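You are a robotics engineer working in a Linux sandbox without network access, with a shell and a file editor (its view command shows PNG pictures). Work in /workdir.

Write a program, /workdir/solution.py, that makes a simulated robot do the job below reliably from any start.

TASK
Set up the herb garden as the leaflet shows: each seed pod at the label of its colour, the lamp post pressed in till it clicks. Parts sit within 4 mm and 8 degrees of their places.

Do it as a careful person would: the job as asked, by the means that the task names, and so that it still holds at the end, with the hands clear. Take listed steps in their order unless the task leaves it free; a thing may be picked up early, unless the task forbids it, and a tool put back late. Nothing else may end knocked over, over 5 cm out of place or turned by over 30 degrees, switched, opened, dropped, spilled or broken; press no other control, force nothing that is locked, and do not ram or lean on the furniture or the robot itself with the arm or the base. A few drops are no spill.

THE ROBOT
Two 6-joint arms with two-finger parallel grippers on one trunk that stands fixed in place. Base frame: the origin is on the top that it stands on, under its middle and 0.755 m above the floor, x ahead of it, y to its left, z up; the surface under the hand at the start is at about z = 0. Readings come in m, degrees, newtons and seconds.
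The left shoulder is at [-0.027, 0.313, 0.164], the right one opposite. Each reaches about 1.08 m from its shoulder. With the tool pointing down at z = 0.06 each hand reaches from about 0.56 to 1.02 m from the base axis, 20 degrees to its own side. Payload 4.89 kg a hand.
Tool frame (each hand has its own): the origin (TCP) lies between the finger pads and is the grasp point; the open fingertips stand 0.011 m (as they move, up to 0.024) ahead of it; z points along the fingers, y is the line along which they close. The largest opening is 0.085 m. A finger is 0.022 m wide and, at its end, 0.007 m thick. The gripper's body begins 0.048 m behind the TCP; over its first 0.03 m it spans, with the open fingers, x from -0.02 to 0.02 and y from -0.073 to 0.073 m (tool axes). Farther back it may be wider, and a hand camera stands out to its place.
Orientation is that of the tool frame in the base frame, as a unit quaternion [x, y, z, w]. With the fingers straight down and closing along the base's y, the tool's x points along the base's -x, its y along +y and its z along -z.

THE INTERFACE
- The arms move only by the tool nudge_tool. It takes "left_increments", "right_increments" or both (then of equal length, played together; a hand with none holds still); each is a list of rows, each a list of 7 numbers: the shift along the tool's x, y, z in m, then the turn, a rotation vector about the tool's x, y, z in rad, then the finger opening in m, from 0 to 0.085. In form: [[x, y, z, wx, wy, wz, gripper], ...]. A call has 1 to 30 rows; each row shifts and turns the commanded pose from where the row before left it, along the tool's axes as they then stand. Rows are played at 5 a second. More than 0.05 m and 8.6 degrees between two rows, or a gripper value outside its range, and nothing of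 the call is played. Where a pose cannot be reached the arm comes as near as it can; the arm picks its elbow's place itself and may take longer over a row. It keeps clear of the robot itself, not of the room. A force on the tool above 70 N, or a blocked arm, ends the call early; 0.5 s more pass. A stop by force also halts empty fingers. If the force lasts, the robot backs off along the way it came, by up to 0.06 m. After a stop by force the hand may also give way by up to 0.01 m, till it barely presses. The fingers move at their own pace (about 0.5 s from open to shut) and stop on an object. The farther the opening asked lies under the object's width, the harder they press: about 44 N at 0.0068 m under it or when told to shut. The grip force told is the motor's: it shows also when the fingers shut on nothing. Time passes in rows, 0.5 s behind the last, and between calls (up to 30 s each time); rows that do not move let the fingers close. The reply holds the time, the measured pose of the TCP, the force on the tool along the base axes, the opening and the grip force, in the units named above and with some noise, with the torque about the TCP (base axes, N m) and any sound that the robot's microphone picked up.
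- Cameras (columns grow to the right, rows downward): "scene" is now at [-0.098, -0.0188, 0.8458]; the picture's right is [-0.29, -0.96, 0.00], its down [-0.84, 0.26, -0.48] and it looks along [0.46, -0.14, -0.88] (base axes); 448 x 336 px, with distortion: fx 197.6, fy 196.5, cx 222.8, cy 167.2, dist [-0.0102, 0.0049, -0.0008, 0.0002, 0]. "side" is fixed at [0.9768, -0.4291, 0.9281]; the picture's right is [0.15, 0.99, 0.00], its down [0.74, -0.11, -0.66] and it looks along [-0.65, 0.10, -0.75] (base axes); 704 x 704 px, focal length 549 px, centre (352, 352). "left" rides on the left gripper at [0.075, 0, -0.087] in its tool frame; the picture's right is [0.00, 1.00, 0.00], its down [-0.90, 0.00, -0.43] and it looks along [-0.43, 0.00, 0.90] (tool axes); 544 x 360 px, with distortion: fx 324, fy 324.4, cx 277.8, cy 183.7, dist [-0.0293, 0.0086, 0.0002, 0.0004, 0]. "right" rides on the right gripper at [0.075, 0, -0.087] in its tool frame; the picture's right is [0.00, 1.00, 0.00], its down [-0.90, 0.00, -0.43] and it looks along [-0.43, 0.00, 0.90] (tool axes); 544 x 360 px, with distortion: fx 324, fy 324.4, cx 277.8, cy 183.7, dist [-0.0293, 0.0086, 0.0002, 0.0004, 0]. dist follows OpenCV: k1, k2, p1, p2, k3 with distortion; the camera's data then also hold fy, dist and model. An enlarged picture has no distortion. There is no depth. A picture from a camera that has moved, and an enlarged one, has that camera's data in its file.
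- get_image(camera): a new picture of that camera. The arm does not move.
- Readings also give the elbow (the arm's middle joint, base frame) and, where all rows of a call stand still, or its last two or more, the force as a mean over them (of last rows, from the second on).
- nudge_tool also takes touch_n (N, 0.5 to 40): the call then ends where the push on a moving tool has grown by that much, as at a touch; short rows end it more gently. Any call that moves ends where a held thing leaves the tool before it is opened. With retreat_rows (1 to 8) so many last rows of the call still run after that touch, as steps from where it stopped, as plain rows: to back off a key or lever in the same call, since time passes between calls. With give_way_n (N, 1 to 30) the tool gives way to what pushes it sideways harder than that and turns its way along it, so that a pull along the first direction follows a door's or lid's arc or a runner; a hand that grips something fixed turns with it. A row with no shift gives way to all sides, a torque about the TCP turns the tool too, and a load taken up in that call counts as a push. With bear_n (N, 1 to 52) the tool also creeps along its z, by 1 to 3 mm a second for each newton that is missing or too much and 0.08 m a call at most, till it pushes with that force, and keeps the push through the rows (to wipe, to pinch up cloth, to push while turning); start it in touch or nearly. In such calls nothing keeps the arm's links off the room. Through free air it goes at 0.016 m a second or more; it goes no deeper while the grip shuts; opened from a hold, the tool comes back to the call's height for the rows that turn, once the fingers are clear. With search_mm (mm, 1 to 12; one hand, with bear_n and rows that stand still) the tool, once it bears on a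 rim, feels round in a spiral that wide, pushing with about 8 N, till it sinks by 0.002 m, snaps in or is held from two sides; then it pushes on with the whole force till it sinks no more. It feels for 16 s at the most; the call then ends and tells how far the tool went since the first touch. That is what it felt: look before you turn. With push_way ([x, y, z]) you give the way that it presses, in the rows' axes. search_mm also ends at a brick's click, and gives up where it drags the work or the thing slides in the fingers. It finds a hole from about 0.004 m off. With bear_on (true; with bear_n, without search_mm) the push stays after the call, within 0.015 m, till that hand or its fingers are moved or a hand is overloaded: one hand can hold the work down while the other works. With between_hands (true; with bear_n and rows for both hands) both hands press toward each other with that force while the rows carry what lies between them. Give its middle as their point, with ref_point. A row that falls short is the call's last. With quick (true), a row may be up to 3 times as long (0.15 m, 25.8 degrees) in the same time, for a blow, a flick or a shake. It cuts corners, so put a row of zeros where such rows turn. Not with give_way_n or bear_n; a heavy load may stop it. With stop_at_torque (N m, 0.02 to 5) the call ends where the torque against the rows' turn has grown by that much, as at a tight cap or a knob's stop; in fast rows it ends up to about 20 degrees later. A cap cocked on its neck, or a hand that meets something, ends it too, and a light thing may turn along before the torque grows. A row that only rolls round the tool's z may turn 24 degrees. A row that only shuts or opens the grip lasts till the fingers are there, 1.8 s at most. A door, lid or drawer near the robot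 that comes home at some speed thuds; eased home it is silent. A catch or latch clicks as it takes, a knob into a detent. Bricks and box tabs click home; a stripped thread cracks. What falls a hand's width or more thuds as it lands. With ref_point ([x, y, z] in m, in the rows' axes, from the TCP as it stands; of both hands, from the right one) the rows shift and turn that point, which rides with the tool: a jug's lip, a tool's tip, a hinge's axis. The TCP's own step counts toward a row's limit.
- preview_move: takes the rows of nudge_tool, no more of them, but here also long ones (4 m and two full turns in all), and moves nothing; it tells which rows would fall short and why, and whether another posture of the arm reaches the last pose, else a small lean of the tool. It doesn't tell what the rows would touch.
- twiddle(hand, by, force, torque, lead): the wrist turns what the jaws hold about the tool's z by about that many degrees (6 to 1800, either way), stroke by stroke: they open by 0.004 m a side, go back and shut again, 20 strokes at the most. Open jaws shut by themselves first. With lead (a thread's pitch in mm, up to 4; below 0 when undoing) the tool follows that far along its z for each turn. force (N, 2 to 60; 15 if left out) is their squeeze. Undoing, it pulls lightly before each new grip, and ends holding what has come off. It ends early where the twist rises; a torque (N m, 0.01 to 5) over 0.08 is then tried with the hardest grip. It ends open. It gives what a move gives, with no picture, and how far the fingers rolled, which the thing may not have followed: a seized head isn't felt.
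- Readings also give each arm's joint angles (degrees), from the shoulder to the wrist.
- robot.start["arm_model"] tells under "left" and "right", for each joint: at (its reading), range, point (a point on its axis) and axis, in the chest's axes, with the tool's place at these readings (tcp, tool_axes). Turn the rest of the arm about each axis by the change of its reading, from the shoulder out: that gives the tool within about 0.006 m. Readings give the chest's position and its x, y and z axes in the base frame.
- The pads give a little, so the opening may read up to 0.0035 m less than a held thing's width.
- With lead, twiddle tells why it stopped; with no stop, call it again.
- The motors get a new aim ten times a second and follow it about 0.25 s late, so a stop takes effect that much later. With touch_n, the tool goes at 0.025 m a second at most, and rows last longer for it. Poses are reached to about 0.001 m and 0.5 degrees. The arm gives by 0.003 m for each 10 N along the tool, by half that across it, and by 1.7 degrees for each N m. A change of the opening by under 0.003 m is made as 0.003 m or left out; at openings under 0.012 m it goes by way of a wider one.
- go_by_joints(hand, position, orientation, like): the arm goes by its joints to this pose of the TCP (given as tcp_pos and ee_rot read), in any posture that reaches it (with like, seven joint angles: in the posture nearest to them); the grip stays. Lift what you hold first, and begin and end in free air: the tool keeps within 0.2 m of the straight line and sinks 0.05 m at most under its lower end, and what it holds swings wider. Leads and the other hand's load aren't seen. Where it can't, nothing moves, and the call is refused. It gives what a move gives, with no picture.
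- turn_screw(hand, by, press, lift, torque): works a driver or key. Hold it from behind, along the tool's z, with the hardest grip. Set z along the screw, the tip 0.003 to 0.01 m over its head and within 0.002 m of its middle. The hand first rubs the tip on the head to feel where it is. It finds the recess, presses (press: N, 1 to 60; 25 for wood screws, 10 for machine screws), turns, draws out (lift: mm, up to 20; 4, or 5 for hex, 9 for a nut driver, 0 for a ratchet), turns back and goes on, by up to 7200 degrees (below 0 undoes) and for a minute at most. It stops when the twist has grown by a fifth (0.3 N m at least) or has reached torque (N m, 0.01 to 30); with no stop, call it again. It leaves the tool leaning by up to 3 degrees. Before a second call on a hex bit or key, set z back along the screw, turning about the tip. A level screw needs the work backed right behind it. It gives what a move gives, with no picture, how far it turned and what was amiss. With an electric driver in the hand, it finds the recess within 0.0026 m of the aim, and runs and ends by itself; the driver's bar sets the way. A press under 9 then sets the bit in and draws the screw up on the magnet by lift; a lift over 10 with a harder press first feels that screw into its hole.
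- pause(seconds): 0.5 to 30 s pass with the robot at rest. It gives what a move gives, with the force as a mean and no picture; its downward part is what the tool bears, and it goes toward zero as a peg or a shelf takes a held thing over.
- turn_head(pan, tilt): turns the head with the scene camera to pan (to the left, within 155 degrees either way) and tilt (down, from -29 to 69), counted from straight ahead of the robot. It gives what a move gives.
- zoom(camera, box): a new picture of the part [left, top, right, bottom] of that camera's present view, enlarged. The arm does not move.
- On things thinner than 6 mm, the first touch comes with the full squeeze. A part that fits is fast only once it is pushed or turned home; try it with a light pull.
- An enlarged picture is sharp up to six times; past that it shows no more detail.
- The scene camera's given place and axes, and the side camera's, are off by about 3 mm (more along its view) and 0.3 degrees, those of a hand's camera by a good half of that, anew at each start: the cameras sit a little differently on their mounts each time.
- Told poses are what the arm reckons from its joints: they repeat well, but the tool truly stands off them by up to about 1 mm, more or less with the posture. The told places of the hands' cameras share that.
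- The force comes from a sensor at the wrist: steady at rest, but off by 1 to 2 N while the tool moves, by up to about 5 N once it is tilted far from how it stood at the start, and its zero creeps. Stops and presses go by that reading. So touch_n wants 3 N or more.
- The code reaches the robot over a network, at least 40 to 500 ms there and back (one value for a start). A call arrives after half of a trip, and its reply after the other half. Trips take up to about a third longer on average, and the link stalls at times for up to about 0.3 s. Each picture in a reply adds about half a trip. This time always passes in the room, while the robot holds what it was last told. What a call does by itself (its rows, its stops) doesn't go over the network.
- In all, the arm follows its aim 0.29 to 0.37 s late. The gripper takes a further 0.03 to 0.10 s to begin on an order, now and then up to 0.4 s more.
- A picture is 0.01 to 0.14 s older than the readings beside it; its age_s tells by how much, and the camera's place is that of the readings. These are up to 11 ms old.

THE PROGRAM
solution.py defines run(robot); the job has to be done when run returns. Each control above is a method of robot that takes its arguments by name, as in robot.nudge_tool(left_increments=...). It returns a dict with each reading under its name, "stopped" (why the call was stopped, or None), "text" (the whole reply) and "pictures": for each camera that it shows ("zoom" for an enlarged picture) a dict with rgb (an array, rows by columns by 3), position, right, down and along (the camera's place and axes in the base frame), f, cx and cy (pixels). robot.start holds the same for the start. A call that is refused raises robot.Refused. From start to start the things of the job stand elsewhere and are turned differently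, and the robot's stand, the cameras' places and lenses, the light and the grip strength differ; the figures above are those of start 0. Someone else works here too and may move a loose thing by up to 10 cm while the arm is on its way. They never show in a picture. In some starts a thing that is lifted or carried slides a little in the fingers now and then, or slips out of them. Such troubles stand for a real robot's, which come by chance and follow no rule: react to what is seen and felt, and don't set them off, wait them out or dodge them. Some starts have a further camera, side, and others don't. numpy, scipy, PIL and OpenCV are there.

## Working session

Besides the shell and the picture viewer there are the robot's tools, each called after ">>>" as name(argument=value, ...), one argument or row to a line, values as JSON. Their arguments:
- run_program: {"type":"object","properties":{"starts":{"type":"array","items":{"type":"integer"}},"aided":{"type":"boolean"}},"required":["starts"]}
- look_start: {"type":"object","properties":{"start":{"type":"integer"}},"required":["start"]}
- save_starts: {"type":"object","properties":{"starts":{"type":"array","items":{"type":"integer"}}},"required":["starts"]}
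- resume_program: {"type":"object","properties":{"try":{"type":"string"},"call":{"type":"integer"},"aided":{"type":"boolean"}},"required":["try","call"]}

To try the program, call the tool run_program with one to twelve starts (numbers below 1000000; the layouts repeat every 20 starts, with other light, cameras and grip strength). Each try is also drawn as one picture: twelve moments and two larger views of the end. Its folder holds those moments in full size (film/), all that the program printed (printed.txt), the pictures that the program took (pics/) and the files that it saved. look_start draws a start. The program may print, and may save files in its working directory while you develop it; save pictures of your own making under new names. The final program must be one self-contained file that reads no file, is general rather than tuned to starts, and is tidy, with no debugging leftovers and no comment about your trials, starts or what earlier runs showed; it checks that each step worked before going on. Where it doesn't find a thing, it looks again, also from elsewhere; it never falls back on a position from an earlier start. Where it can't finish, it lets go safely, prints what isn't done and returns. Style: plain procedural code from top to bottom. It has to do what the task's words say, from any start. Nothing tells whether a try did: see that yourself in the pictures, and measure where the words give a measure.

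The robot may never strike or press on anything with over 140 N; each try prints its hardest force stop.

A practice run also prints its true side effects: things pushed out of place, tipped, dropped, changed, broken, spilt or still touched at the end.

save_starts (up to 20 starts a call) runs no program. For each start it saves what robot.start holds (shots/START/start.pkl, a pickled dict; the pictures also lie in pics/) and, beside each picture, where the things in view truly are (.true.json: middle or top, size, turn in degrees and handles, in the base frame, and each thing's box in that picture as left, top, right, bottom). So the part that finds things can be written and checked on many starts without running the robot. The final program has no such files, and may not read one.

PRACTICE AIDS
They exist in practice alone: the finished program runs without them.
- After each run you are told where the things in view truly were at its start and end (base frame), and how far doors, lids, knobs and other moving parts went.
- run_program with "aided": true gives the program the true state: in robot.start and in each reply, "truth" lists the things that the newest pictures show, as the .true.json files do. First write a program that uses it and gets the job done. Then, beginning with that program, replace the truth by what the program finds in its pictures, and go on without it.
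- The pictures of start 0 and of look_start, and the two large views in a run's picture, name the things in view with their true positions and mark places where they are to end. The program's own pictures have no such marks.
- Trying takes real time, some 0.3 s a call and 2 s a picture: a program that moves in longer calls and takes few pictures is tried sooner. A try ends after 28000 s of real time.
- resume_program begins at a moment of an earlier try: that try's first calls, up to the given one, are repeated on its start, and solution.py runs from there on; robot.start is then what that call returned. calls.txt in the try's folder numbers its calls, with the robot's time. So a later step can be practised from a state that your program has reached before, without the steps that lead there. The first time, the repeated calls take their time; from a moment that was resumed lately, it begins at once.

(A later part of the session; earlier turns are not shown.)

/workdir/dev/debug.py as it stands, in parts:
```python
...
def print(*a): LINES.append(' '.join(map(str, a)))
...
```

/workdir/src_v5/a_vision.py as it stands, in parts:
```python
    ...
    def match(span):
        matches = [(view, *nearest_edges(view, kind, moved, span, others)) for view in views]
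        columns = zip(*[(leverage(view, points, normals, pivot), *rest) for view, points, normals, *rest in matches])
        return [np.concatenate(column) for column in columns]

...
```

```bash
cd /workdir; for d in runs/021_* runs/024_*; do echo "== $d"; awk '/^post/{p=1} /^lamp/{p=0} p' $d/log.txt | grep -E "hover|in hand|  at |felt|snap" | sed 's/  */ /g; s/ (v.*//' | cut -c1-125 ; done 2>/dev/null | head -150
```

```text
== runs/021_start0
 . hover post [500.66 67.6 3.72] moved [ 1.27 0.08 -1.33 -0.03 0.04 5.29] 0.7
 . in hand [-0.43 0.23 0.04 0.06 -0.06 0.04] 0.3
 . in hand [ 0.23 -0.36 -0.03 -0.01 -0.2 -0.05] 0.27
 . at 36 [ 0.31 0.39 36.56 0.26 0.09 -0.18] [0.1, 0.5, 0.1]
 . at 4 [-0.19 0.4 3.66 0.26 0.09 -0.18] [0.7, 0.1, 0.0]
 . at -3 [ 0.01 0.6 1.36 0.26 0.09 -0.18] [-0.7, -0.1, 1.4]
 [left t=818] [ 396.6 -154.5 234.1] [-1.0, 2.6, 20.1] heard: snap
== runs/021_start1
 . hover post [500.06 67.19 4.91] moved [ 0.34 -0.41 -0.24 -0.09 0.07 4.54] 0.78
 . in hand [-0.17 0.41 -0.05 -0.14 0.15 0.04] 0.3
 . in hand [-0.28 -0.08 -0.03 0.08 -0.37 -0.02] 0.28
 . at 36 [ 0.97 0.5 36.15 0.14 -0.18 -0.26] [0.8, -0.3, 0.3]
 . at 4 [ 0.91 0.41 3.85 0.14 -0.18 -0.26] [1.1, -0.3, 0.2]
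 . at -3 [ 0.93 0.64 1.35 0.14 -0.18 -0.26] [1.1, -0.4, 0.5]
 [left t=906] [ 254.2 -107.8 234.7] [-0.8, 3.3, 23.7] heard: snap
== runs/021_start10
 . hover post [499.01 67.04 4.9 ] moved [ 0.19 1.55 -0.09 0.05 0.03 5.45] 0.75
 . in hand [ 0.49 -0.04 0.16 0.03 -0.12 0.01] 0.3
 . in hand [ 0.18 0.27 -0.04 0.11 -0.33 0.05] 0.28
 . at 36 [-0.47 -0.17 36.75 0.12 0.04 0.16] [0.3, -0.1, 0.7]
 . at 4 [-1.47 0.36 3.76 0.14 0.15 0.16] [-0.3, -0.1, 1.1]
 . at -3 [-1.34 0.41 1.36 0.14 0.15 0.16] [0.1, -0.4, 1.1]
 [left t=831] [ 332.9 -203. 233.7] [-1.2, 2.9, 28.6] heard: snap
== runs/021_start3
 . hover post [494.93 92.86 4.86] moved [ 0.54 0.49 -0.45 0.13 0.07 4.23] 0.76
 . in hand [ 0.25 -0.27 0.08 0. 0.11 -0.02] 0.19 SLID [ 0.66 -0.36 -2.59 0.05 -1.04 -0.05] 0.22
 . in hand [ 0.4 -0.87 0.04 -0.1 0.32 -0.14] 0.28
 . at 36 [ 0.6 0.18 35.84 -0.13 -0.13 0.05] [0.0, -0.1, 0.4]
 . at 4 [ 1.11 0.26 4.54 -0.13 -0.13 0.05] [0.4, 0.6, -0.6]
 . at -3 [ 0.8 0.17 3.44 -0.13 -0.13 0.05] [0.2, 0.0, 0.8]
 [left t=835] [ 393. -140.6 233.7] [-1.8, 2.8, 18.4] heard: snap
== runs/021_start6
 . hover post [500.28 68.15 4.05] moved [ 1.31 0.75 -1.11 -0.12 -0.02 4.22] 0.79
 . in hand [ 0.01 0.44 0.04 -0.17 0.06 0.03] 0.26 SLID [-2.02 0.84 1.85 0.16 -0.07 0.01] 0.34
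 . in hand [ 0.79 -0.19 0. 0.07 0.07 0.03] 0.28
 . at 36 [-0.53 -0.56 38.1 -0.13 0.03 -0.17] [-0.3, 0.5, 4.0]
 . at 4 [-0.19 -0.58 37.6 -0.14 -0.09 -0.17] [0.4, 0.1, -0.1]
 . in hand [-0.73 0.2 -0.13 -0. 0.07 -0.03] 0.37
 . in hand [ 0.63 0. -0.02 -0.1 -0.03 -0.04] 0.29
 . at 36 [ 0.61 0.29 36.03 0.09 0.07 0.25] [-0.4, 0.5, 0.3]
 . at 4 [ 0.06 -0.18 4.23 -0.02 0.07 0.25] [0.4, -0.4, -0.4]
 . at -3 [-0.01 0.04 -0.27 -0.02 0.07 0.25] [0.1, -0.1, 0.5]
 [left t=790] [354.2 -89.2 234. ] [-1.7, 1.9, 16.0] heard: snap
== runs/021_start9
 . hover post [500.94 67.08 3.74] moved [ 1.75 1.15 -1.22 -0.1 -0. 4.29] 0.75
 . in hand [-1.14 0.13 -0.03 0.03 -0.01 0.02] 0.26
 . in hand [-0.21 0.23 -0.03 -0.04 -0.41 0.05] 0.29
 . at 36 [ 0.71 0.42 35.43 0.06 -0.18 0. ] [-0.4, 0.1, -0.7]
 . at 4 [ 0.95 0.28 4.03 -0.06 -0.29 0. ] [0.0, 0.4, -0.4]
 . at -3 [ 0.97 0.61 1.23 0.06 -0.29 0. ] [-0.1, 0.4, 0.2]
 [left t=826] [ 360.9 -179.3 234.4] [-2.0, 1.2, 23.2] heard: snap
== runs/024_start42
 . hover post [500.95 66.87 4.62] moved [ 0.6 -0.39 -0.59 -0.01 0.03 5.02] 0.69
 . in hand [ 0.05 -0.34 0.03 -0.04 0.08 -0.06] 0.25
 . in hand [-0.23 -0.67 -0.03 -0.04 -0.41 -0.1 ] 0.26
 . at 36 [ 0.71 0.23 36.67 0.08 -0.19 0.02] [-0.4, -0.3, 0.3]
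 . at 4 [-0.3 0.4 3.47 0.18 0.21 0.02] [-1.0, -0.1, -0.1]
 . at -3 [-0.67 0.09 1.37 0.09 0.13 0.02] [-0.8, 0.2, 0.9]
 [left t=1009] [ 413.9 -143.9 234. ] [-1.2, 1.7, 10.6] heard: snap
== runs/024_start44
 . hover post [501.01 68.38 4.05] moved [ 0.58 0.16 -0.92 -0.07 0.02 5.45] 0.74
 . in hand [ 0.29 0.08 0.09 0.12 0.04 -0.01] 0.3
 . in hand [-0.11 0.37 -0.06 -0.01 -0.47 0.06] 0.26
 . at 36 [ 0.78 0.06 36.14 0.13 -0.21 0.27] [-0.5, 0.5, -0.2]
 . at 4 [ 1.07 0.05 4.14 0.13 -0.21 0.27] [-0.5, 0.4, 0.4]
 . at -3 [ 0.87 -0.04 1.24 0.13 -0.21 0.27] [0.3, -0.1, 0.5]
 [left t=868] [326.6 -24.4 234.1] [-1.6, 2.2, 23.8] heard: snap
== runs/024_start45
 . hover post [500.56 68.15 3.83] moved [ 1.22 0.87 -1.23 0.02 -0. 5.32] 0.69
 . in hand [ 0.26 -0.54 0.09 0.13 0.07 -0.07] 0.26
 . in hand [-0.31 -0.01 -0.05 -0.07 -0.4 -0. ] 0.26
 . at 36 [ 0.08 0.4 35.43 -0.01 -0.2 0.19] [0.1, -0.3, 0.0]
 . at 4 [-0.22 0.21 3.83 -0.01 -0.2 0.19] [-0.6, -0.2, -0.3]
 . at -3 [ 0.18 0.5 1.13 -0.01 -0.2 0.19] [-0.3, -0.2, 0.1]
 [left t=817] [ 406.2 -152.2 233.8] [-1.8, 4.2, 26.8] heard: snap
== runs/024_start47
 . hover post [501.08 67.83 3.75] moved [ 0.91 0.39 -1.57 -0.01 0.01 2.75] 0.71
 . in hand [-0.31 0.11 -0.01 -0.07 -0.08 -0. ] 0.28
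 . in hand [-0.11 0.06 -0.02 0.08 -0.13 -0.01] 0.3
 . at 36 [-0.08 -0.39 35.89 -0.14 -0.01 0.01] [0.6, 0.5, 0.0]
 . at 4 [-0.32 -0.58 3.59 -0.11 0.1 0.01] [0.5, 0.0, -0.2]
 . at -3 [-0.32 -0.14 1.39 -0.11 0.1 0.01] [-0.4, -0.6, 0.0]
 [left t=1207] [263.2 -99.7 234.2] [-0.2, 2.7, 27.0] heard: snap
== runs/024_start48
 . hover post [499.87 67.1 5.17] moved [0.7 0.7 0.07 0.08 0.08 3.62] 0.81
 . in hand [ 0.05 0.28 0.08 -0.2 0.16 0.02] 0.32
 . in hand [-0.36 -0.33 -0. 0.12 -0.04 -0.05] 0.24 SLID [ 0.9 -0.37 0.76 0.12 -1.18 -0.04] 0.3
 . at 36 [-0. -0.1 36.23 0.05 -0.33 0.04] [0.0, -0.6, 0.2]
 . at 4 [-0.16 0.24 3.93 0.16 -0.21 0.03] [0.2, -0.5, -0.2]
 . at -3 [-0.05 0.15 0.53 0.16 -0.21 0.03] [0.4, -0.4, 1.1]
 [left t=1071] [333.9 -57.5 234. ] [-2.6, -0.4, 14.5] heard: snap
== runs/024_start51
 . hover post [485.43 75.23 5.32] moved [0.44 1.04 0.24 0.02 0.08 3.75] 0.78
 . in hand [-0. -0.26 0.13 0.09 -0.29 -0.01] 0.34
 . in hand [ 0.04 -0.21 -0.03 0.05 -0.19 -0.01] 0.25
 . at 36 [ 0.07 -0.66 35.68 -0.18 0.13 -0.26] [1.3, 0.6, -0.9]
 . at 4 [-0.22 -0.5 3.98 -0.16 0.24 -0.26] [1.2, 0.4, -0.8]
 . at -3 [-0.22 -0.72 1.38 -0.16 0.24 -0.26] [1.4, 0.7, -0.6]
 [left t=1128] [300.9 -80.8 234.3] [-1.9, 3.6, 19.6] heard: snap
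== runs/024_start52
 . hover post [499.24 68.65 3.3 ] moved [ 2.09 -0.39 -1.81 -0.04 -0.02 3.79] 0.73
 . in hand [-1.29 0.32 -0.2 -0.04 0.22 0.04] 0.17 SLID [-0.17 0.18 -1.03 0.24 2.9 0.02] 0.23
 . in hand [-0.83 0.25 0.01 -0.11 -0.08 0.06] 0.24
 . at 36 [ 0.22 -0.26 35.97 0.01 -0.04 0.15] [-0.1, 1.2, 0.5]
 . at 4 [ 0.24 -0.5 34.97 -0.1 -0.05 0.15] [-0.2, 0.5, 1.7]
 . felt [-0.43 0.26 14.9 0.93 -0.01 0.29] [-0.1, 0.9, 1.3]
 . at 4 [ 0.11 0.22 12.9 0.93 -0.01 0.29] [1.3, -0.5, -4.0]
 [left t=877] [ 275.8 -188.8 234.3] [-1.4, 2.3, 18.6] heard: snap
== runs/024_start53
 . hover post [499.42 67.48 5.57] moved [-0.18 1.1 0.46 0.09 0.08 4.92] 0.75
 . in hand [ 0.41 0.66 0.1 -0.02 0.02 0.08] 0.3
 . in hand [ 0.19 0.27 -0.06 0.02 -0.43 0.04] 0.28
 . at 36 [-0.07 -0.64 35.84 -0.05 0.19 -0.19] [0.4, -0.4, -0.1]
 . at 4 [-0.37 -0.49 3.84 -0.03 0.3 -0.19] [-0.6, -0.7, 0.1]
 . at -3 [-0.28 -0.52 1.34 -0.03 0.3 -0.19] [-0.6, -0.3, 0.8]
 [left t=1062] [335.2 -67.5 233.9] [-0.5, 2.8, 26.1] heard: snap
== runs/024_start54
 . hover post [500.16 67.73 4.43] moved [ 0.61 0.49 -0.69 0.05 0.05 5.73] 0.7
 . in hand [ 0.68 -0.39 0.16 0.02 -0. -0.04] 0.33
 . in hand [-0.17 0.09 -0.04 0.01 -0.47 0.02] 0.24
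 . at 36 [ 0.23 0.03 36.55 0.05 -0.12 0.28] [-0.4, -0.3, 0.4]
 . at 4 [-0.03 0.47 3.35 0.13 -0.04 0.12] [-0.4, 0.5, 1.0]
 . at -3 [-0.33 0.46 1.35 0.13 -0.04 0.28] [-0.7, 0.0, 1.3]
 [left t=823] [ 409.6 -157.7 233.7] [-2.1, 2.9, 16.9] heard: snap
== runs/024_start55
 . hover post [450.32 67.33 3.7 ] moved [ 1.13 0.11 -1.85 -0.01 0.02 -2.85] 0.72
 . in hand [ 0.12 -0. 0.12 -0.1 -0.31 -0. ] 0.3
 . in hand [ 0.18 0.26 -0.04 -0.02 -0.23 0.04] 0.28
 . at 36 [ 0.03 0.83 35.89 0.02 -0.07 0.04] [-0.3, -0.2, 0.1]
 . at 4 [ 0.05 0.07 3.99 -0.13 -0.15 0.04] [-0.7, 0.0, 0.2]
 . at -3 [-0.44 0.64 1.09 0.02 -0.07 0.04] [-0.2, -0.2, 0.9]
 [left t=816] [ 325.6 -192.7 233.5] [-2.0, 4.2, 25.9] heard: snap
== runs/024_start56
 . hover post [499.42 67.19 4.91] moved [ 0.08 1.4 -0.22 0.05 0.09 3.01] 0.77
 . in hand [-0.52 0.1 -0.06 0.01 0.01 0.03] 0.26
 . in hand [-0.39 0.27 -0.01 0.13 -0.13 0.03] 0.29
 . at 36 [ 0.08 -0.64 35.25 -0.02 -0.22 -0.07] [-0.8, 0.5, 0.2]
 . at 4 [-0.31 -0.24 4.04 -0.02 -0.06 -0.07] [-1.1, 0.5, 0.4]
 . at -3 [-0.21 -0.24 1.24 -0.02 -0.06 -0.07] [-1.1, 0.5, 1.4]
 [left t=821] [ 394.5 -162.4 233. ] [-1.9, 2.8, 27.0] heard: snap
== runs/024_start57
 . hover post [486.3 65.54 5.3 ] moved [0.63 1. 0.2 0.05 0.05 3.5 ] 0.74
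 . in hand [ 0.12 0.63 -0.01 -0.14 0.14 0.05] 0.28 SLID [-0.34 1.25 0.58 0.33 0.32 0.08] 0.34
 . in hand [ 0.53 -0.29 -0.06 -0.25 -0.29 -0.06] 0.27
 . at 36 [ 0.05 0.13 36.06 0.07 0.04 -0.1 ] [0.0, -0.2, -0.2]
 . at 4 [-0.07 -0.08 4.06 -0.04 0.06 -0.1 ] [-0.3, -0.1, 0.2]
 . at -3 [-0.26 0.36 1.06 -0.02 0.18 -0.1 ] [-0.5, 0.6, 0.7]
 [left t=785] [ 375.2 -236.1 234. ] [-2.8, 3.2, 25.0] heard: snap
```

```bash
cd /workdir; python3 - <<'E'
import glob,re,collections,numpy as np
Z=collections.defaultdict(list)
for f in sorted(glob.glob('runs/02[1-5]_*/log.txt')):
    fell=False
    for l in open(f):
        if not l.startswith(' '): fell=False
        if 'slipped' in l or 'SABOT' in l: fell=True
        m=re.match(r'\s+\. hover (\w+) \[\s*([-\d.]+)\s+([-\d.]+)\s+([-\d.]+)\s*\].*\] ([\d.]+) \(',l)
        if m and not fell: Z[m[1]].append((float(m[4]),float(m[5]),f[5:16]))
for k,v in Z.items():
    z=np.array([a[0] for a in v]);q=np.array([a[1] for a in v])
    print(k,len(z),'z mean %.1f sd %.2f'%(z.mean(),z.std()),'low',[(a[0],a[2]) for a in sorted(v)[:4]],'max',z.max(),'q min',np.sort(q)[:4])
E
```

```text
circulator 35 z mean 6.3 sd 0.43 low [(5.45, '022_start22'), (5.59, '021_start0/'), (5.59, '024_start42'), (5.63, '025_start62')] max 7.27 q min [0.21 0.92 0.94 0.94]
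deck 32 z mean 6.6 sd 0.36 low [(5.71, '025_start62'), (5.95, '025_start60'), (5.96, '024_start52'), (6.05, '021_start0/')] max 7.16 q min [0.91 0.92 0.93 0.93]
gauge 32 z mean 7.1 sd 0.65 low [(5.3, '025_start60'), (5.97, '025_start63'), (6.03, '021_start9/'), (6.09, '025_start79')] max 8.16 q min [0.63 0.64 0.64 0.66]
basket 166 z mean 7.0 sd 1.35 low [(0.99, '022_start27'), (1.15, '022_start33'), (1.3, '022_start25'), (1.78, '021_start9/')] max 18.09 q min [0. 0. 0. 0.]
pod 155 z mean 7.3 sd 0.96 low [(5.45, '024_start55'), (5.55, '024_start51'), (5.73, '024_start55'), (5.82, '025_start70')] max 11.48 q min [0.89 0.89 0.9  0.9 ]
dome 159 z mean 6.2 sd 0.71 low [(1.18, '024_start53'), (3.83, '022_start27'), (4.4, '024_start57'), (5.58, '024_start44')] max 9.99 q min [0.37 0.4  0.42 0.43]
post 33 z mean 4.4 sd 0.61 low [(3.22, '023_start28'), (3.3, '024_start52'), (3.7, '024_start55'), (3.72, '021_start0/')] max 5.57 q min [0.57 0.64 0.69 0.69]
lamp 24 z mean 6.0 sd 0.44 low [(5.45, '023_start28'), (5.46, '024_start44'), (5.46, '024_start42'), (5.51, '024_start47')] max 7.1 q min [0.8  0.81 0.82 0.83]
```

```bash
cd /workdir; cat dev/off.py; cat dev/t42.py; cat dev/show2.py; cat dev/ed.py; cat dev/t31.py | head -50
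```

```text
import sys,json,glob,time,pickle
import numpy as np, cv2
np.set_printoptions(precision=2,suppress=True,linewidth=170)
exec(''.join(open(f).read() for f in sorted(glob.glob('/workdir/src/[a-z]_*.py'))))
def dbg(*a): print('  .', *[np.round(x, 2) if isinstance(x, (float, np.ndarray, np.floating)) else x for x in a])
sys.path.insert(0,'/workdir/dev')
from mont import mont
NOM=np.eye(4); NOM[:3,3]=(75,0,-87); NOM[:3,:3]=np.c_[[0,1,0],[-0.902,0,-0.4319],[-0.4319,0,0.902]]; NOM[:3,:3]=Rotation.from_matrix(NOM[:3,:3]).as_matrix()
def lv(f,mount=np.eye(4),w=85):
    c=json.load(open(f[:-4]+'.json')); rgb=cv2.imread(f)[...,::-1].copy()
    if 'dist' in c:
        K=np.array([[c['f'],0,c['cx']-.5],[0,c['fy'],c['cy']-.5],[0,0,1]]); K2=K.copy(); K2[1,1]=K[0,0]
        rgb=cv2.undistort(rgb,K,np.array(c['dist']),None,K2)
    c['rgb']=rgb
    v=make_view(c,mount,NOTHING); v['rgb']=rgb
    v['fingers']=solids_at(np.array([box(*b) for b in finger_boxes(w)]),v['told']@inverse(NOM)); return v
def overlay(v,items,sc=2,crop=None,size=None):
    im=cv2.resize(np.ascontiguousarray(v['rgb'][...,::-1]),None,fx=sc,fy=sc,interpolation=cv2.INTER_CUBIC); al=[]
    for it in items:
        kind,T=it[:2]; oth=it[3] if len(it)>3 else NOTHING
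        P,n,o,f,s=nearest_edges(v,kind,T,0.6,oth); u=project(v,P); ok=f&(abs(o)<np.maximum(.8,.5*s)); al.append(u)
        for p,k in zip(u,ok): cv2.circle(im,tuple(np.round((p+.5)*sc-.5).astype(int)),1,(255,0,255) if k else (0,255,255),-1)
        if len(it)>2 and len(u) and not crop: cv2.putText(im,str(it[2]),tuple(np.round(u.mean(0)*sc).astype(int)),0,0.45,(255,255,0),1)
    if crop and len(np.vstack(al)):
        u=np.vstack(al); lo=np.maximum(u.min(0)*sc-crop,0).astype(int); hi=(u.max(0)*sc+crop).astype(int); im=im[lo[1]:hi[1],lo[0]:hi[0]].copy()
    if size: s=size/max(im.shape[:2]); im=cv2.resize(im,None,fx=s,fy=s,interpolation=cv2.INTER_AREA)
    if crop and len(items[0])>2: cv2.putText(im,str(items[0][2]),(2,12),0,0.42,(255,255,0),1)
    return im
def load_run(d):
    """views and fits of a run"""
    d=glob.glob('/workdir/runs/'+d+'*')[-1] if not d.startswith('/') else d
    V,L=pickle.load(open(d+'/log.pkl','rb')); fs=sorted(glob.glob(d+'/pics/*zoom.png'))
    def view(i):
        v=lv(fs[i+len(fs)-len(V)],V[i]['mount']); v['fingers']=V[i]['fingers']; v['reading']=V[i]['reading']; v['file']=fs[i+len(fs)-len(V)]; return v
    return view,V,L
import os
if os.path.exists('/workdir/tmp/a.png'): os.remove('/workdir/tmp/a.png')
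state.update(placed={})
from off import *
import re,collections
last=[]
def dbg(*a): last.append((np.round(a[2][[0,1,5]],1),round(a[3],2)))
import builtins
exec(''.join(open(f).read() for f in sorted(glob.glob('/workdir/src/[a-z]_*.py'))))
res=collections.defaultdict(list)
for d in sorted(glob.glob('/workdir/runs/024*')):
    view,V,L=load_run(d); T=open(d+'/log.txt').read()
    for k,step in enumerate(STEPS):
        if step['kind'] not in ('circulator','dome','post','lamp') or (d.endswith('55') and step['kind']=='lamp'): continue
        TT=re.split(r'\n(?=[a-z])',T.split('\n'+step['name']+'\n')[-1] if k else T)[0]
        on=step['on'].split()[0]
        m=re.findall(r'sight %s.*\(v(\d+)'%on,TT); i=int(m[0])
        state.clear(); state.update(pickle.load(open(d+'/cp_%s.pkl'%STEPS[max(k-1,0)]['name'].replace(' ',''),'rb')))
        if k==0: state['placed'].pop('circulator'); state['placed']['pen']['offset']=pose((*PEN,0))
        if step['kind']=='dome' and step['name']=='dome 1': pass
        v=view(i); state['reading']=v['reading']
        e=[e for e in L if e['view']==i and e['kind']==step['kind']][0]
        load=solids_of([dict(kind=step['kind'],frame=e['result'])]*(step['kind']!='dome'))
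        sight(v,landmark(),8,load); a=last[-1]; sight(v,step['on'],2.5,load); b=last[-1]
        old=[e for e in L if e['view']==int(m[1]) and e['kind']==on][0]['guess']
        res[step['kind']].append((a[1],np.abs(a[0][:2]).max(),b[1],np.abs(b[0][:2]).max(),apart(old,frame_of(step['on']))))
for k,r in res.items():
    r=np.array(r); print(k,'landmark q',np.percentile(r[:,0],[0,10,50]),'shift',np.percentile(r[:,1],[50,90,100]),'| on q',np.percentile(r[:,2],[0,10,50]),'shift',np.percentile(r[:,3],[50,90,100]),'vs old',np.percentile(r[:,4],[50,90,100]))
# show2.py cols scale RUN:view[:raw] ... 
from off import *
ims=[]; sc=float(sys.argv[2]); cache={}
for a in sys.argv[3:]:
    r,i,*raw=a.split(':'); i=int(i)
    if r not in cache: cache[r]=load_run(r)
    view,V,L=cache[r]; v=view(i); best={}
    for e in L:
        if e['view']==i%len(V) and (e['kind'] not in best or e['q']>=best[e['kind']]['q']-0.03): best[e['kind']]=e
    im=overlay(v,[] if raw else [(k,e['result'],'%s%.2f'%(k[:2],e['q']),e['others']) for k,e in best.items()],sc=sc); cv2.putText(im,'%s v%d t%.0f'%(r,i%len(V),v['reading']['time_s']),(2,14),0,0.5,(0,255,255),1); ims.append(im)
cv2.imwrite('/workdir/tmp/a.png',mont(ims,int(sys.argv[1])))
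def sub(p,a,b):
    p={'a':'src/a_vision.py','b':'src/b_motion.py','c':'src/c_task.py','d':'src/d_work.py'}.get(p,p); p='/workdir/'+p
    s=open(p).read(); assert s.count(a)==1,(p,a,s.count(a)); open(p,'w').write(s.replace(a,b))
def func(p,name,new):
    """replace a whole top-level function"""
    import re
    p={'a':'src/a_vision.py','b':'src/b_motion.py','c':'src/c_task.py','d':'src/d_work.py'}.get(p,p); p='/workdir/'+p
    s=open(p).read(); a=s.index('\ndef %s('%name)+1; m=re.search(r'\n\n\n(?=\S)',s[a:]); b=a+m.start()+1 if m else len(s)
    open(p,'w').write(s[:a]+new.lstrip('\n')+s[b:] if new.strip() else s[:a]+s[b+2:])
from off import *
import off,os,re
PREV=dict(zip([s['name'].replace(' ','') for s in STEPS][1:],[s['name'].replace(' ','') for s in STEPS]))
def setup(r,name):
    view,V,L=load_run(r); state.clear()
    if name in PREV: state.update(pickle.load(open('/workdir/runs/%s/cp_%s.pkl'%(r,PREV[name]),'rb')))
    else:
        e=[e for e in L if e['kind']=='tank' and e['view']<5 and e['q']>.7][-1]
        state.update(placed={"tank": dict(kind="tank", offset=pose()), "pen": dict(kind="pen", offset=pose((*PEN, 0)))},loose=dict(left=[],right=[]),base=dict(left=np.array([60,420.]),right=np.array([60,-420.])))
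        note_pose('tank',e['result'])
    state['doubts']=collections.defaultdict(list); state['loose']=dict(left=[],right=[])
    step=[s for s in STEPS if s['name'].replace(' ','')==name][0]
    return view,V,L,step
seq=[]
off.stand_over=lambda *a,**k: True
off.look=lambda *a,**k: seq.pop(0)
off.near_turns=lambda *a,**k:[0]
CASES=[('022_start22','circulator',5,7,8),('022_start24','circulator',5,7,10),('022_start25','circulator',5,7,31),('022_start27','circulator',6,8,15),
 ('022_start25','deck',70,72,73),('022_start27','deck',34,36,37),('022_start28','deck',14,16,17),('022_start28','gauge',22,24,26),('022_start33','gauge',20,22,23),
 ('022_start25','basket2',101,104,105),('022_start27','basket3',63,65,66),('022_start27','basket4',71,73,74),('022_start28','basket4',56,58,59),('022_start33','basket4',61,63,64),
 ('022_start27','pod5',102,104,105),('022_start27','dome2',115,117,164),('022_start33','post',131,133,134),('021_start10','dome2',70,73,74)]
if __name__=='__main__':
  ims=[]
  for n in map(int,sys.argv[1:]):
    r,name,a,b,c=CASES[n]
    view,V,L,step=setup(r,name); hand=step['hand']; t=time.time(); print(n,r,name)
    A,B=view(a),view(b); M=changes(B,A); near=[view(c),view(c+1)]; got=[]
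    ex=off.examine
    def examine1(hand,part,ov,others):
        if got: return False
        got.append(dict(part)); seq[:]=near; t1=time.time(); ok=ex(hand,part,ov,others); got.append(part); got.append(others); print('   examine took %.1f'%(time.time()-t1),ok); return ok
    off.examine=examine1
    p=find_fallen(hand,step,[M],0.3); off.examine=ex; print('   total %.1f'%(time.time()-t))
    k=step['kind']
    if got:
        ims.append(overlay(B,[(k,got[0]['frame'],'%d %s'%(n,name))],sc=3,crop=90,size=300))
        for v in near:
            try: ims.append(overlay(v,[(k,got[1]['frame'],'',got[2])],sc=2,crop=60,size=300))
            except Exception as e: ims.append(np.zeros((300,300,3),np.uint8))
  ims=[cv2.copyMakeBorder(i,0,300-i.shape[0],0,300-i.shape[1],0) for i in ims]
  cv2.imwrite('/workdir/tmp/a%s.png'%sys.argv[1],mont(ims,6))
```

```bash
cd /workdir; A=""; B=""; for s in 60 61 62 63 64 66 70 75 78 79; do f=runs/025_start$s/log.txt; v=$(grep -A6 SABOTAGE $f | grep -m2 -E "sight deck|garden" | sed 's/.*(v\([0-9]*\) .*/\1/' | head -1); A="$A 025_start$s:$v:raw"; v2=$(awk '/^lamp/{p=1} p' $f | awk '/SABOTAGE/{p=1} p' | grep -m1 "seen" | sed 's/.*(v\([0-9]*\) .*/\1/'); [ -n "$v2" ] && B="$B 025_start$s:$((v2-1)):raw 025_start$s:$v2:raw"; grep SABOT $f | tr '\n' ' '; echo $s; done; cd dev; python3 show2.py 4 0.8 $A; cp ../tmp/a.png ../tmp/b.png; python3 show2.py 4 0.8 $B
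```

```text
  SABOTAGE 14 [ 424.  -111.6  245.5]   SABOTAGE 51 [ 391.7 -103.   252.7] 60
  SABOTAGE 8 [398.   11.  234.4] 61
  SABOTAGE 5 [487.5  16.7 233.3] 62
  SABOTAGE 16 [ 415.8 -101.3  246. ]   SABOTAGE 61 [ 385.2 -141.   278.4] 63
  SABOTAGE 16 [353.2 -15.3 258.4]   SABOTAGE 26 [354.4  32.1 226.4] 64
  SABOTAGE 16 [380.  -69.8 258. ]   SABOTAGE 45 [358.1 -74.3 251.8] 66
  SABOTAGE 18 [440.4 -66.1 297.1] 70
  SABOTAGE 24 [ 360.6 -140.8  297.3] 75
  SABOTAGE 15 [ 433.8 -113.5  259. ]   SABOTAGE 11 [342.7  60.1 102.9] 78
  SABOTAGE 5 [478.2  42.2 233.5] 79
```

View /workdir/tmp/b.png

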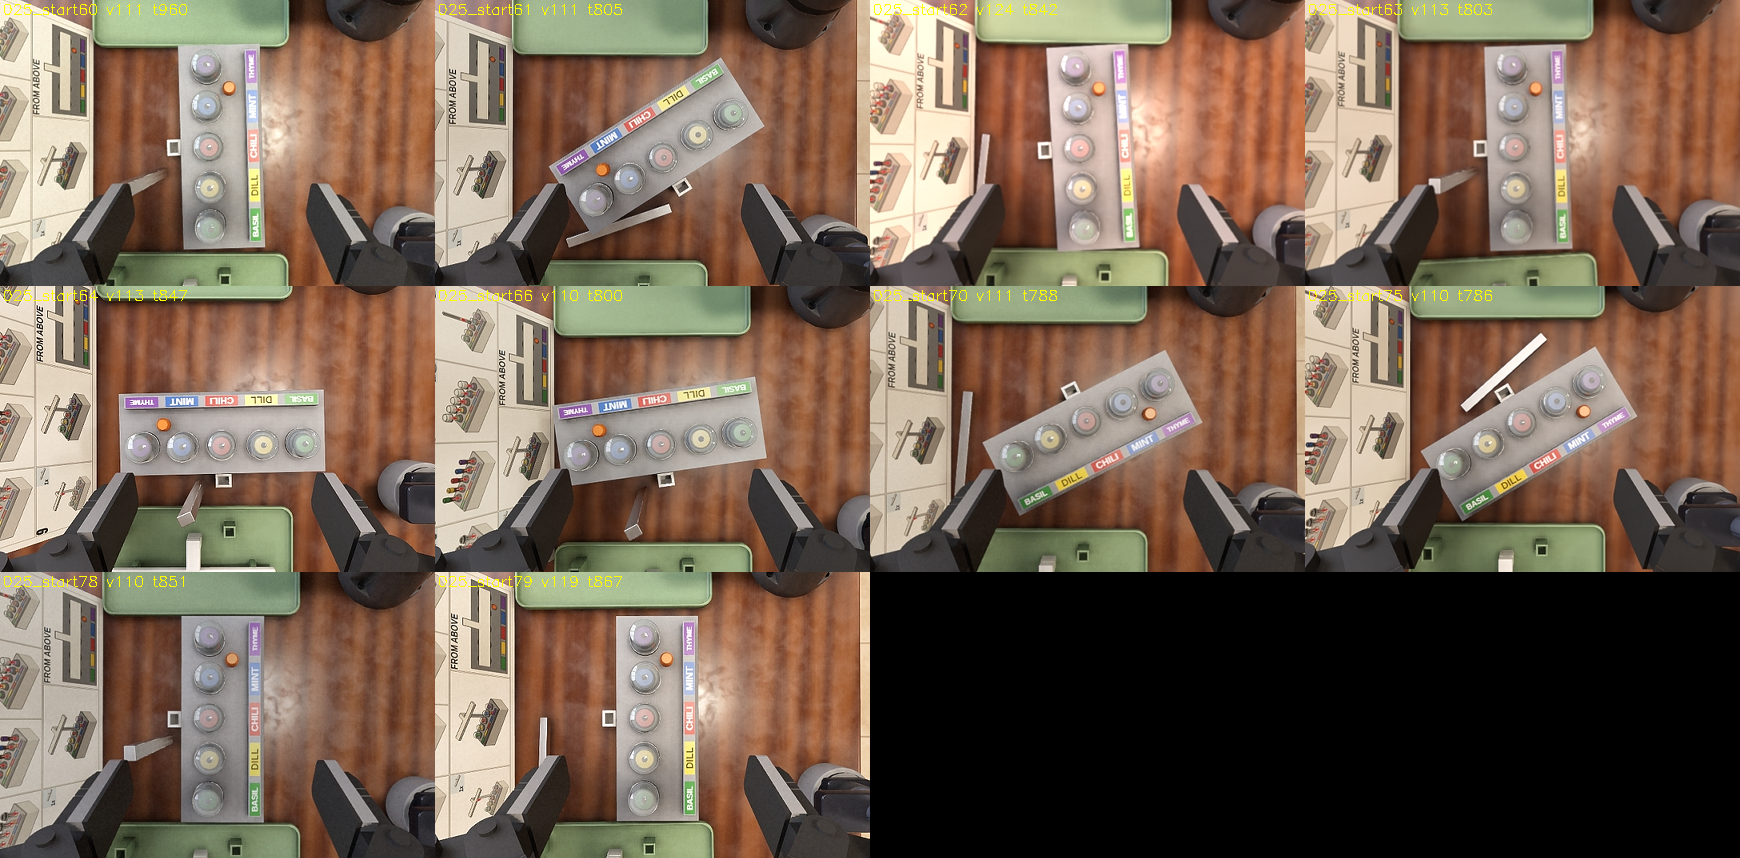

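View /workdir/tmp/a.png

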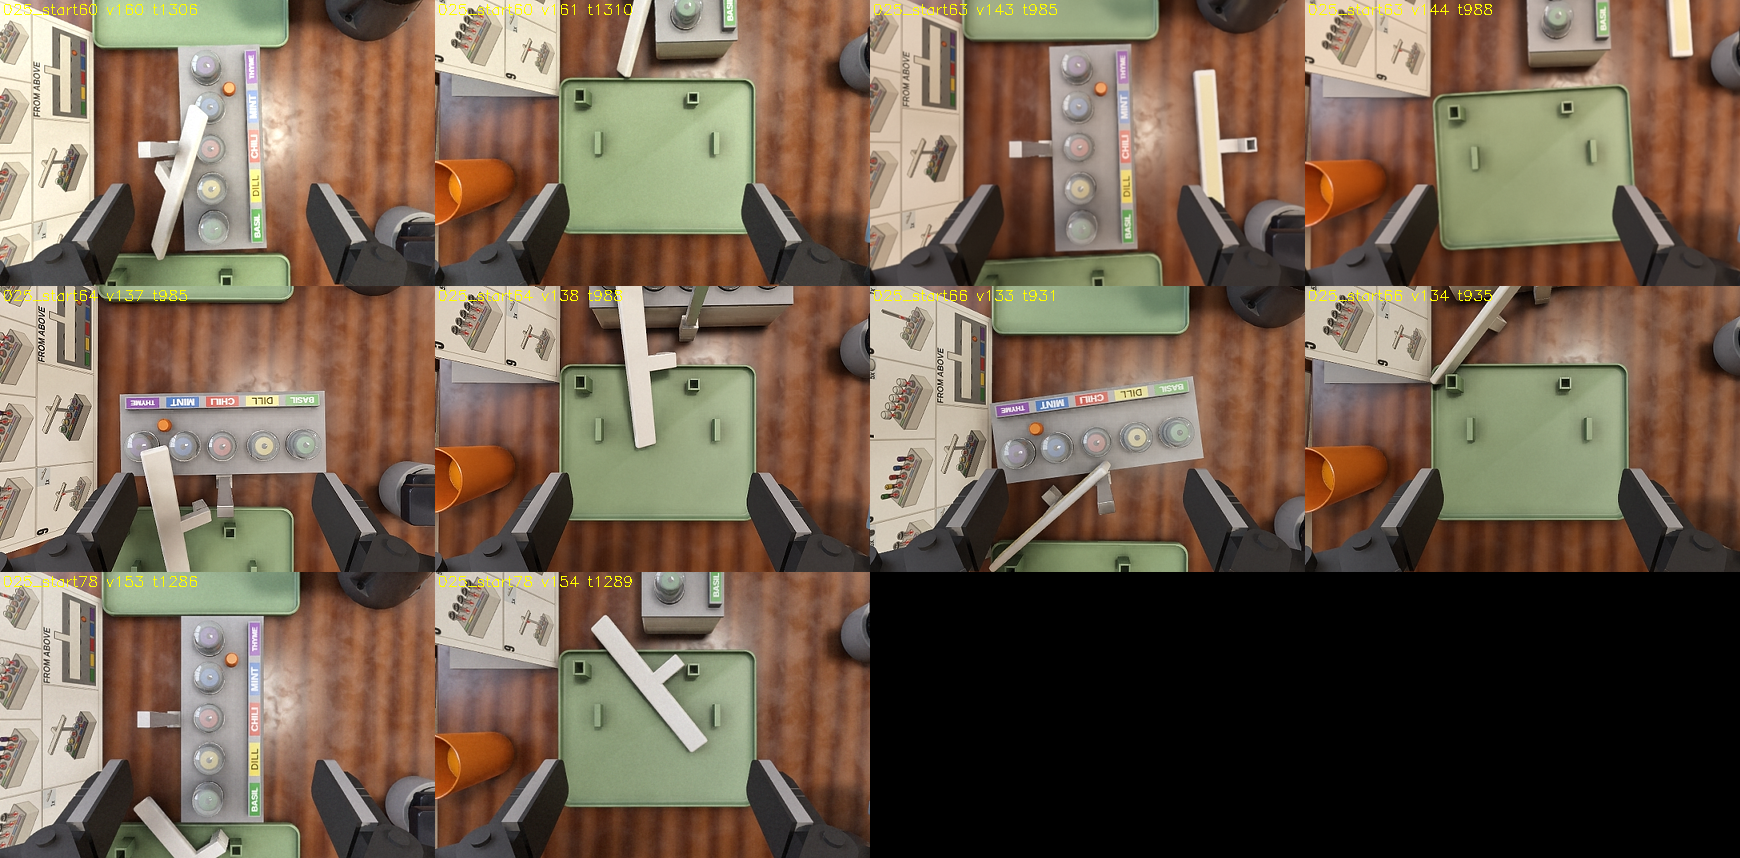

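```bash
cd /workdir; awk '/^lamp/{p=1} p' runs/025_start63/log.txt | awk '/SABOTAGE/{p=1} p' | sed 's/  */ /g' | grep -v "check\|sight" | cut -c1-170 | head -40; ls runs/025_start63 runs/025_start63/film
```

```text
 SABOTAGE 61 [ 385.2 -141. 278.4]
 it slipped out
 . seen (v144 t988)
 . fallen (84,-144,21)18/1.16 (v144 t988)
 . examine lamp [ 67.27 -145.82 27.7 ] tilt 32.38 low 8.21 0.57 True 0.12 round 0.29 0.54 (v146 t1031)
 . plan lamp at [ 76.35 -145.14 13.34] cost -5.72 depth 12.12 tilts 2.39 30.01 turns 80.21 -121.74 refused 0 (v146 t1031)
 . hover lamp [ 76.2 -145.17 16.78] moved [-0. -1.72 2.99 -0. -0.06 0.1 ] 0.46 (v147 t1041)
 . grip 22.8 32.1 [-0.37 0.14 -0.57 0.18 0.01 0.01] [0.4, -0.3, 0.1] (v147 t1048)
 . way [ 69. 94. 119. 144. 219. 244.] (v147 t1048)
 [left t=1057] [312.2 -94.3 178. ] [0.4, 0.0, 0.9] heard: thud, thud | stopped in row 8 (left hand): the held thing left the tool; the commanded pose is now the measured 
 it slipped out
 . garden [ 418.54 -169.2 ] -111.8 0.97 (v149 t1064)
 . garden [ 418.3 -168.95] -111.8 0.89 (v150 t1069)
 . seen (v157 t1080)
 . fallen (176,-134,21)24/0.92 (479,-128,102)25/0.60 (v157 t1080)
 . examine lamp [ 175.51 -134.31 20.11] tilt 20.05 low 0.84 0.91 True 0.31 round 0.44 0.8 (v159 t1124)
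 . plan lamp at [ 172.41 -139.25 4.14] cost -7.17 depth 16.0 tilts 20.05 0.01 turns 114.5 -157.59 refused 0 (v159 t1124)
 . hover lamp [ 171.99 -140.11 4.64] moved [-0.08 1.06 0.14 -0.02 0.07 0.15] 0.78 (v160 t1135)
 . grip 22.8 32.3 [ 0.53 -0.54 -0.1 -0.15 0.18 -0.06] [0.0, -1.1, -0.2] (v160 t1141)
 . way [ 75. 100. 125. 225. 250.] (v160 t1141)
 . in hand [ 0.4 0.24 0.01 0.02 0.02 -0.06] 0.06 SLID [ 1.28 0.25 1.49 0.28 0.99 -0.18] 0.12 (v161 t1156)
 . in hand [ 0.17 0.02 0.09 0.04 0.02 -0.06] 0.13 (v162 t1157)
 CP overlamp t=1157.2
 [left t=1164] [ 482.3 -193.5 242.4] [0.2, -0.4, 0.5] stopped in row 5 (left hand): TOUCH
 . at 18 [-0.35 0.36 22.45 -0.05 0.11 -0.1 ] [0.2, -0.4, 0.5] (v162 t1164)
 [left t=1171] [ 481.1 -193.6 220.3] [-0.8, -0.2, 0.4] the left tool went since the first touch: [-0.0014, -0.0001, -0.0223] | stopped in row 8 (left hand): it sank and b
 . felt [-0.06 0.37 0.59 1.9 0.3 1.18] [-0.8, -0.2, 0.4] (v162 t1171)
 [left t=1173] [ 481.2 -193.7 220.3] [-0.3, -0.2, 0.3] stopped in row 4 (left hand): TOUCH
 . at -3 [-0.01 0.51 0.59 1.9 0.3 1.18] [-0.3, -0.2, 0.3] (v162 t1173)
 CP lamp t=1177.2
The herb garden is set up.
runs/025_start63:
calls.txt
cp_basket1.pkl
cp_basket2.pkl
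cp_basket3.pkl
cp_basket4.pkl
cp_basket5.pkl
cp_circulator.pkl
cp_deck.pkl
cp_dome1.pkl
cp_dome2.pkl
cp_dome3.pkl
cp_dome4.pkl
cp_dome5.pkl
cp_gauge.pkl
cp_lamp.pkl
cp_overlamp.pkl
cp_overpost.pkl
cp_pod1.pkl
cp_pod2.pkl
cp_pod3.pkl
cp_pod4.pkl
cp_pod5.pkl
cp_post.pkl
film
film.png
log.pkl
log.txt
pics
printed.txt
solution.py

runs/025_start63/film:
00_0s.png
01_41s.png
02_86s.png
03_131s.png
04_189s.png
05_267s.png
06_419s.png
07_580s.png
08_753s.png
09_881s.png
10_1031s.png
11_1186s.png
```

```bash
cd /workdir; awk '/^post/{p=1} p' runs/025_start62/log.txt | awk '/SABOTAGE/{p=1} p' | sed 's/  */ /g' | grep -v "press" | cut -c1-150 | tail -42 | head -40; echo; awk '/^lamp/{p=1} p' runs/025_start64/log.txt | awk '/SABOTAGE/{p=1} p' | sed 's/  */ /g' | grep -v "check\|sight" | cut -c1-170 | head -24
```

```text
 . way [ 63. 88. 113. 138. 163. 188. 213. 238.] (v132 t914)
 . in hand [ 0.14 -0.32 0.06 -0. -0.15 -0.29] 0.32 (v133 t925)
 . sight socket [ 8.06 0.55 0. 0. -0. -10.52] 0.57 (v133 t925)
 . in hand [ 0.18 -0.36 0.06 -0. 0.13 -0.05] 0.2 SLID [ 0.91 -0.44 -0.71 0.07 2.1 0.06] 0.25 (v134 t927)
 . sight socket [-0. 0.03 0. -0. -0. 0.67] 0.61 (v134 t927)
 CP overpost t=927.3
 [left t=931] [ 416.3 -129.5 229. ] [1.0, -2.1, 0.4] stopped in row 4 (left hand): TOUCH
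 . at 36 [ 0.06 -0.35 41.27 -0.17 -0.11 0.22] [1.0, -2.1, 0.4] (v134 t931)
 [left t=949] [ 417.8 -127.7 227.9] [-0.2, -2.6, 7.7] the left tool went since the first touch: [0.0013, 0.0015, -0.0009]
 . felt [-0.35 -0.36 40.49 0.12 0.7 -0.89] [-0.2, -2.6, 7.7] (v134 t949)
 . way [89.] (v134 t949)
 . in hand [ 0.16 -0.23 0.09 0.02 0.06 0.07] 0.35 (v135 t950)
 . sight socket [ 5.9 1.13 -0. 0. 0. 5.39] 0.47 (v135 t950)
 . in hand [-0.23 0.48 -0.08 -0. -0.17 -0.02] 0.3 (v136 t952)
 . sight socket [ 0. -0.31 0. 0. 0. 0.33] 0.71 (v136 t952)
 CP overpost t=952.1
 [left t=956] [ 414.6 -134.7 228.2] [1.2, -2.1, -0.1] stopped in row 4 (left hand): TOUCH
 . at 36 [ 0.72 0.31 40.44 0.07 -0.07 0.16] [1.2, -2.1, -0.1] (v136 t956)
 [left t=973] [ 416.8 -134.1 227.7] [0.2, -0.2, 7.9] the left tool went since the first touch: [0.0023, 0.0002, -0.0007]
 . felt [ 0.48 -1.25 40.05 0.23 0.23 -0.34] [0.2, -0.2, 7.9] (v136 t973)
 . way [89.] (v136 t973)
 . in hand [ 0.19 -0.22 0.06 -0.01 -0.11 -0.16] 0.3 (v137 t975)
 . sight socket [ 8.04 -0.41 -0. 0. -0. 4.44] 0.62 (v137 t975)
 . in hand [-0.12 0.14 -0.03 -0.01 0.05 -0.01] 0.3 (v138 t977)
 . sight socket [-0.01 -0.14 0. 0. -0. -4.96] 0.48 (v138 t977)
 CP overpost t=977.0
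 [left t=981] [ 414.8 -143.3 227.3] [0.7, -2.4, 0.3] stopped in row 5 (left hand): TOUCH
 . at 36 [-0.77 -0.56 39.73 -0.03 0.23 -0.26] [0.7, -2.4, 0.3] (v138 t981)
 [left t=998] [ 416.8 -142.9 226.6] [-1.3, -0.6, 8.8] the left tool went since the first touch: [0.0021, 0.0004, -0.0006]
 . felt [-0.33 -1.25 39.03 0.27 0.23 -1.25] [-1.3, -0.6, 8.8] (v138 t998)
 . way [89.] (v138 t998)
 . in hand [ 0.33 -0.19 0.06 -0.02 -0.15 -0.24] 0.38 (v139 t1000)
 . sight socket [ 8.11 0.54 -0. 0. 0. 5.18] 0.77 (v139 t1000)
 . in hand [ 0.21 0.54 0.05 0.01 -0.09 0.21] 0.28 (v140 t1002)
 . sight socket [-0.02 -0.73 0. 0. -0. -0.74] 0.65 (v140 t1002)
 CP overpost t=1002.3
 . at 36 [ 0.07 -0.16 35.61 -0.05 -0.13 -0.16] [1.1, -2.0, -0.8] (v140 t1007)
 . at 4 [ 0.38 0.12 3.41 -0.05 -0.13 -0.16] [1.4, -2.1, -0.8] (v140 t1009)
 . at -3 [ 0.27 -0.07 -2.49 -0.05 -0.13 -0.16] [0.9, -2.2, -0.9] (v140 t1011)
 . check [ 0.51 -0.77 -0.01 -0.02 -0. -2.54] 0.61 (v141 t1016)

 SABOTAGE 26 [354.4 32.1 226.4]
 it slipped out
 . seen (v138 t988)
 . fallen (358,28,24)15/1.12 (v138 t988)
 . examine lamp [362.57 29.51 38.47] tilt 32.23 low 10.49 0.96 True 0.29 round 0.81 0.64 (v140 t1029)
 . plan lamp at [369.99 24.31 24.09] cost -6.2 depth 13.02 tilts 22.38 20.0 turns 32.15 -37.98 refused 0 (v140 t1029)
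 . hover lamp [369.2 24.77 24.57] moved [ 0.31 0.43 0.89 -0.08 -0.08 0.19] 0.92 (v141 t1040)
 [left t=1046] [365.1 36.4 87. ] [-0.9, 0.0, 0.6] stopped in row 17 (left hand): TOUCH
 . seen (v150 t1063)
 . fallen (360,28,24)21/1.11 (v150 t1063)
 . examine lamp [363.18 29.2 38.94] tilt 32.26 low 10.66 0.97 True 0.3 round 0.84 0.65 (v152 t1104)
 . plan lamp at [370.55 23.91 24.57] cost 1.26 depth 13.02 tilts 22.49 20.0 turns -148.38 142.04 refused 0 (v152 t1104)
 . hover lamp [369.81 23.63 23.93] moved [ 0.03 0.97 -0.3 -0.01 -0.01 0. ] 0.93 (v153 t1109)
 [left t=1115] [364.8 36.4 86.7] [-0.4, -0.2, -1.5] stopped in row 17 (left hand): TOUCH
 . seen (v161 t1135)
 . fallen (370,36,63)41/1.06 (v161 t1135)
 . examine lamp [367.97 25.01 35.19] tilt 37.31 low 11.32 0.96 True 0.28 round 0.84 0.47 (v163 t1176)
 . plan lamp at [377.18 20.39 21.67] cost 2.99 depth 12.12 tilts 21.79 30.0 turns 31.55 -35.67 refused 0 (v163 t1176)
 . hover lamp [376.4 20.59 21.81] moved [ 0.2 0.54 0.59 -0.07 -0.1 0.15] 0.95 (v164 t1185)
 . grip 22.9 39.9 [ 0.83 -0.39 -0.92 0.17 -0.23 -0.05] [0.0, -4.0, 1.1] (v164 t1194)
 . way [122. 172. 222. 247.] (v164 t1194)
 . in hand [ 1.04 -0.2 0.01 0.12 -0.03 -0.4 ] 0.11 SLID [ 1.29 0.01 -0.35 0.49 -0.16 -0.2 ] 0.13 (v165 t1203)
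 . in hand [ 0.02 0. 0.01 -0.01 -0. 0.06] 0.09 (v166 t1205)
 CP overlamp t=1204.6
```

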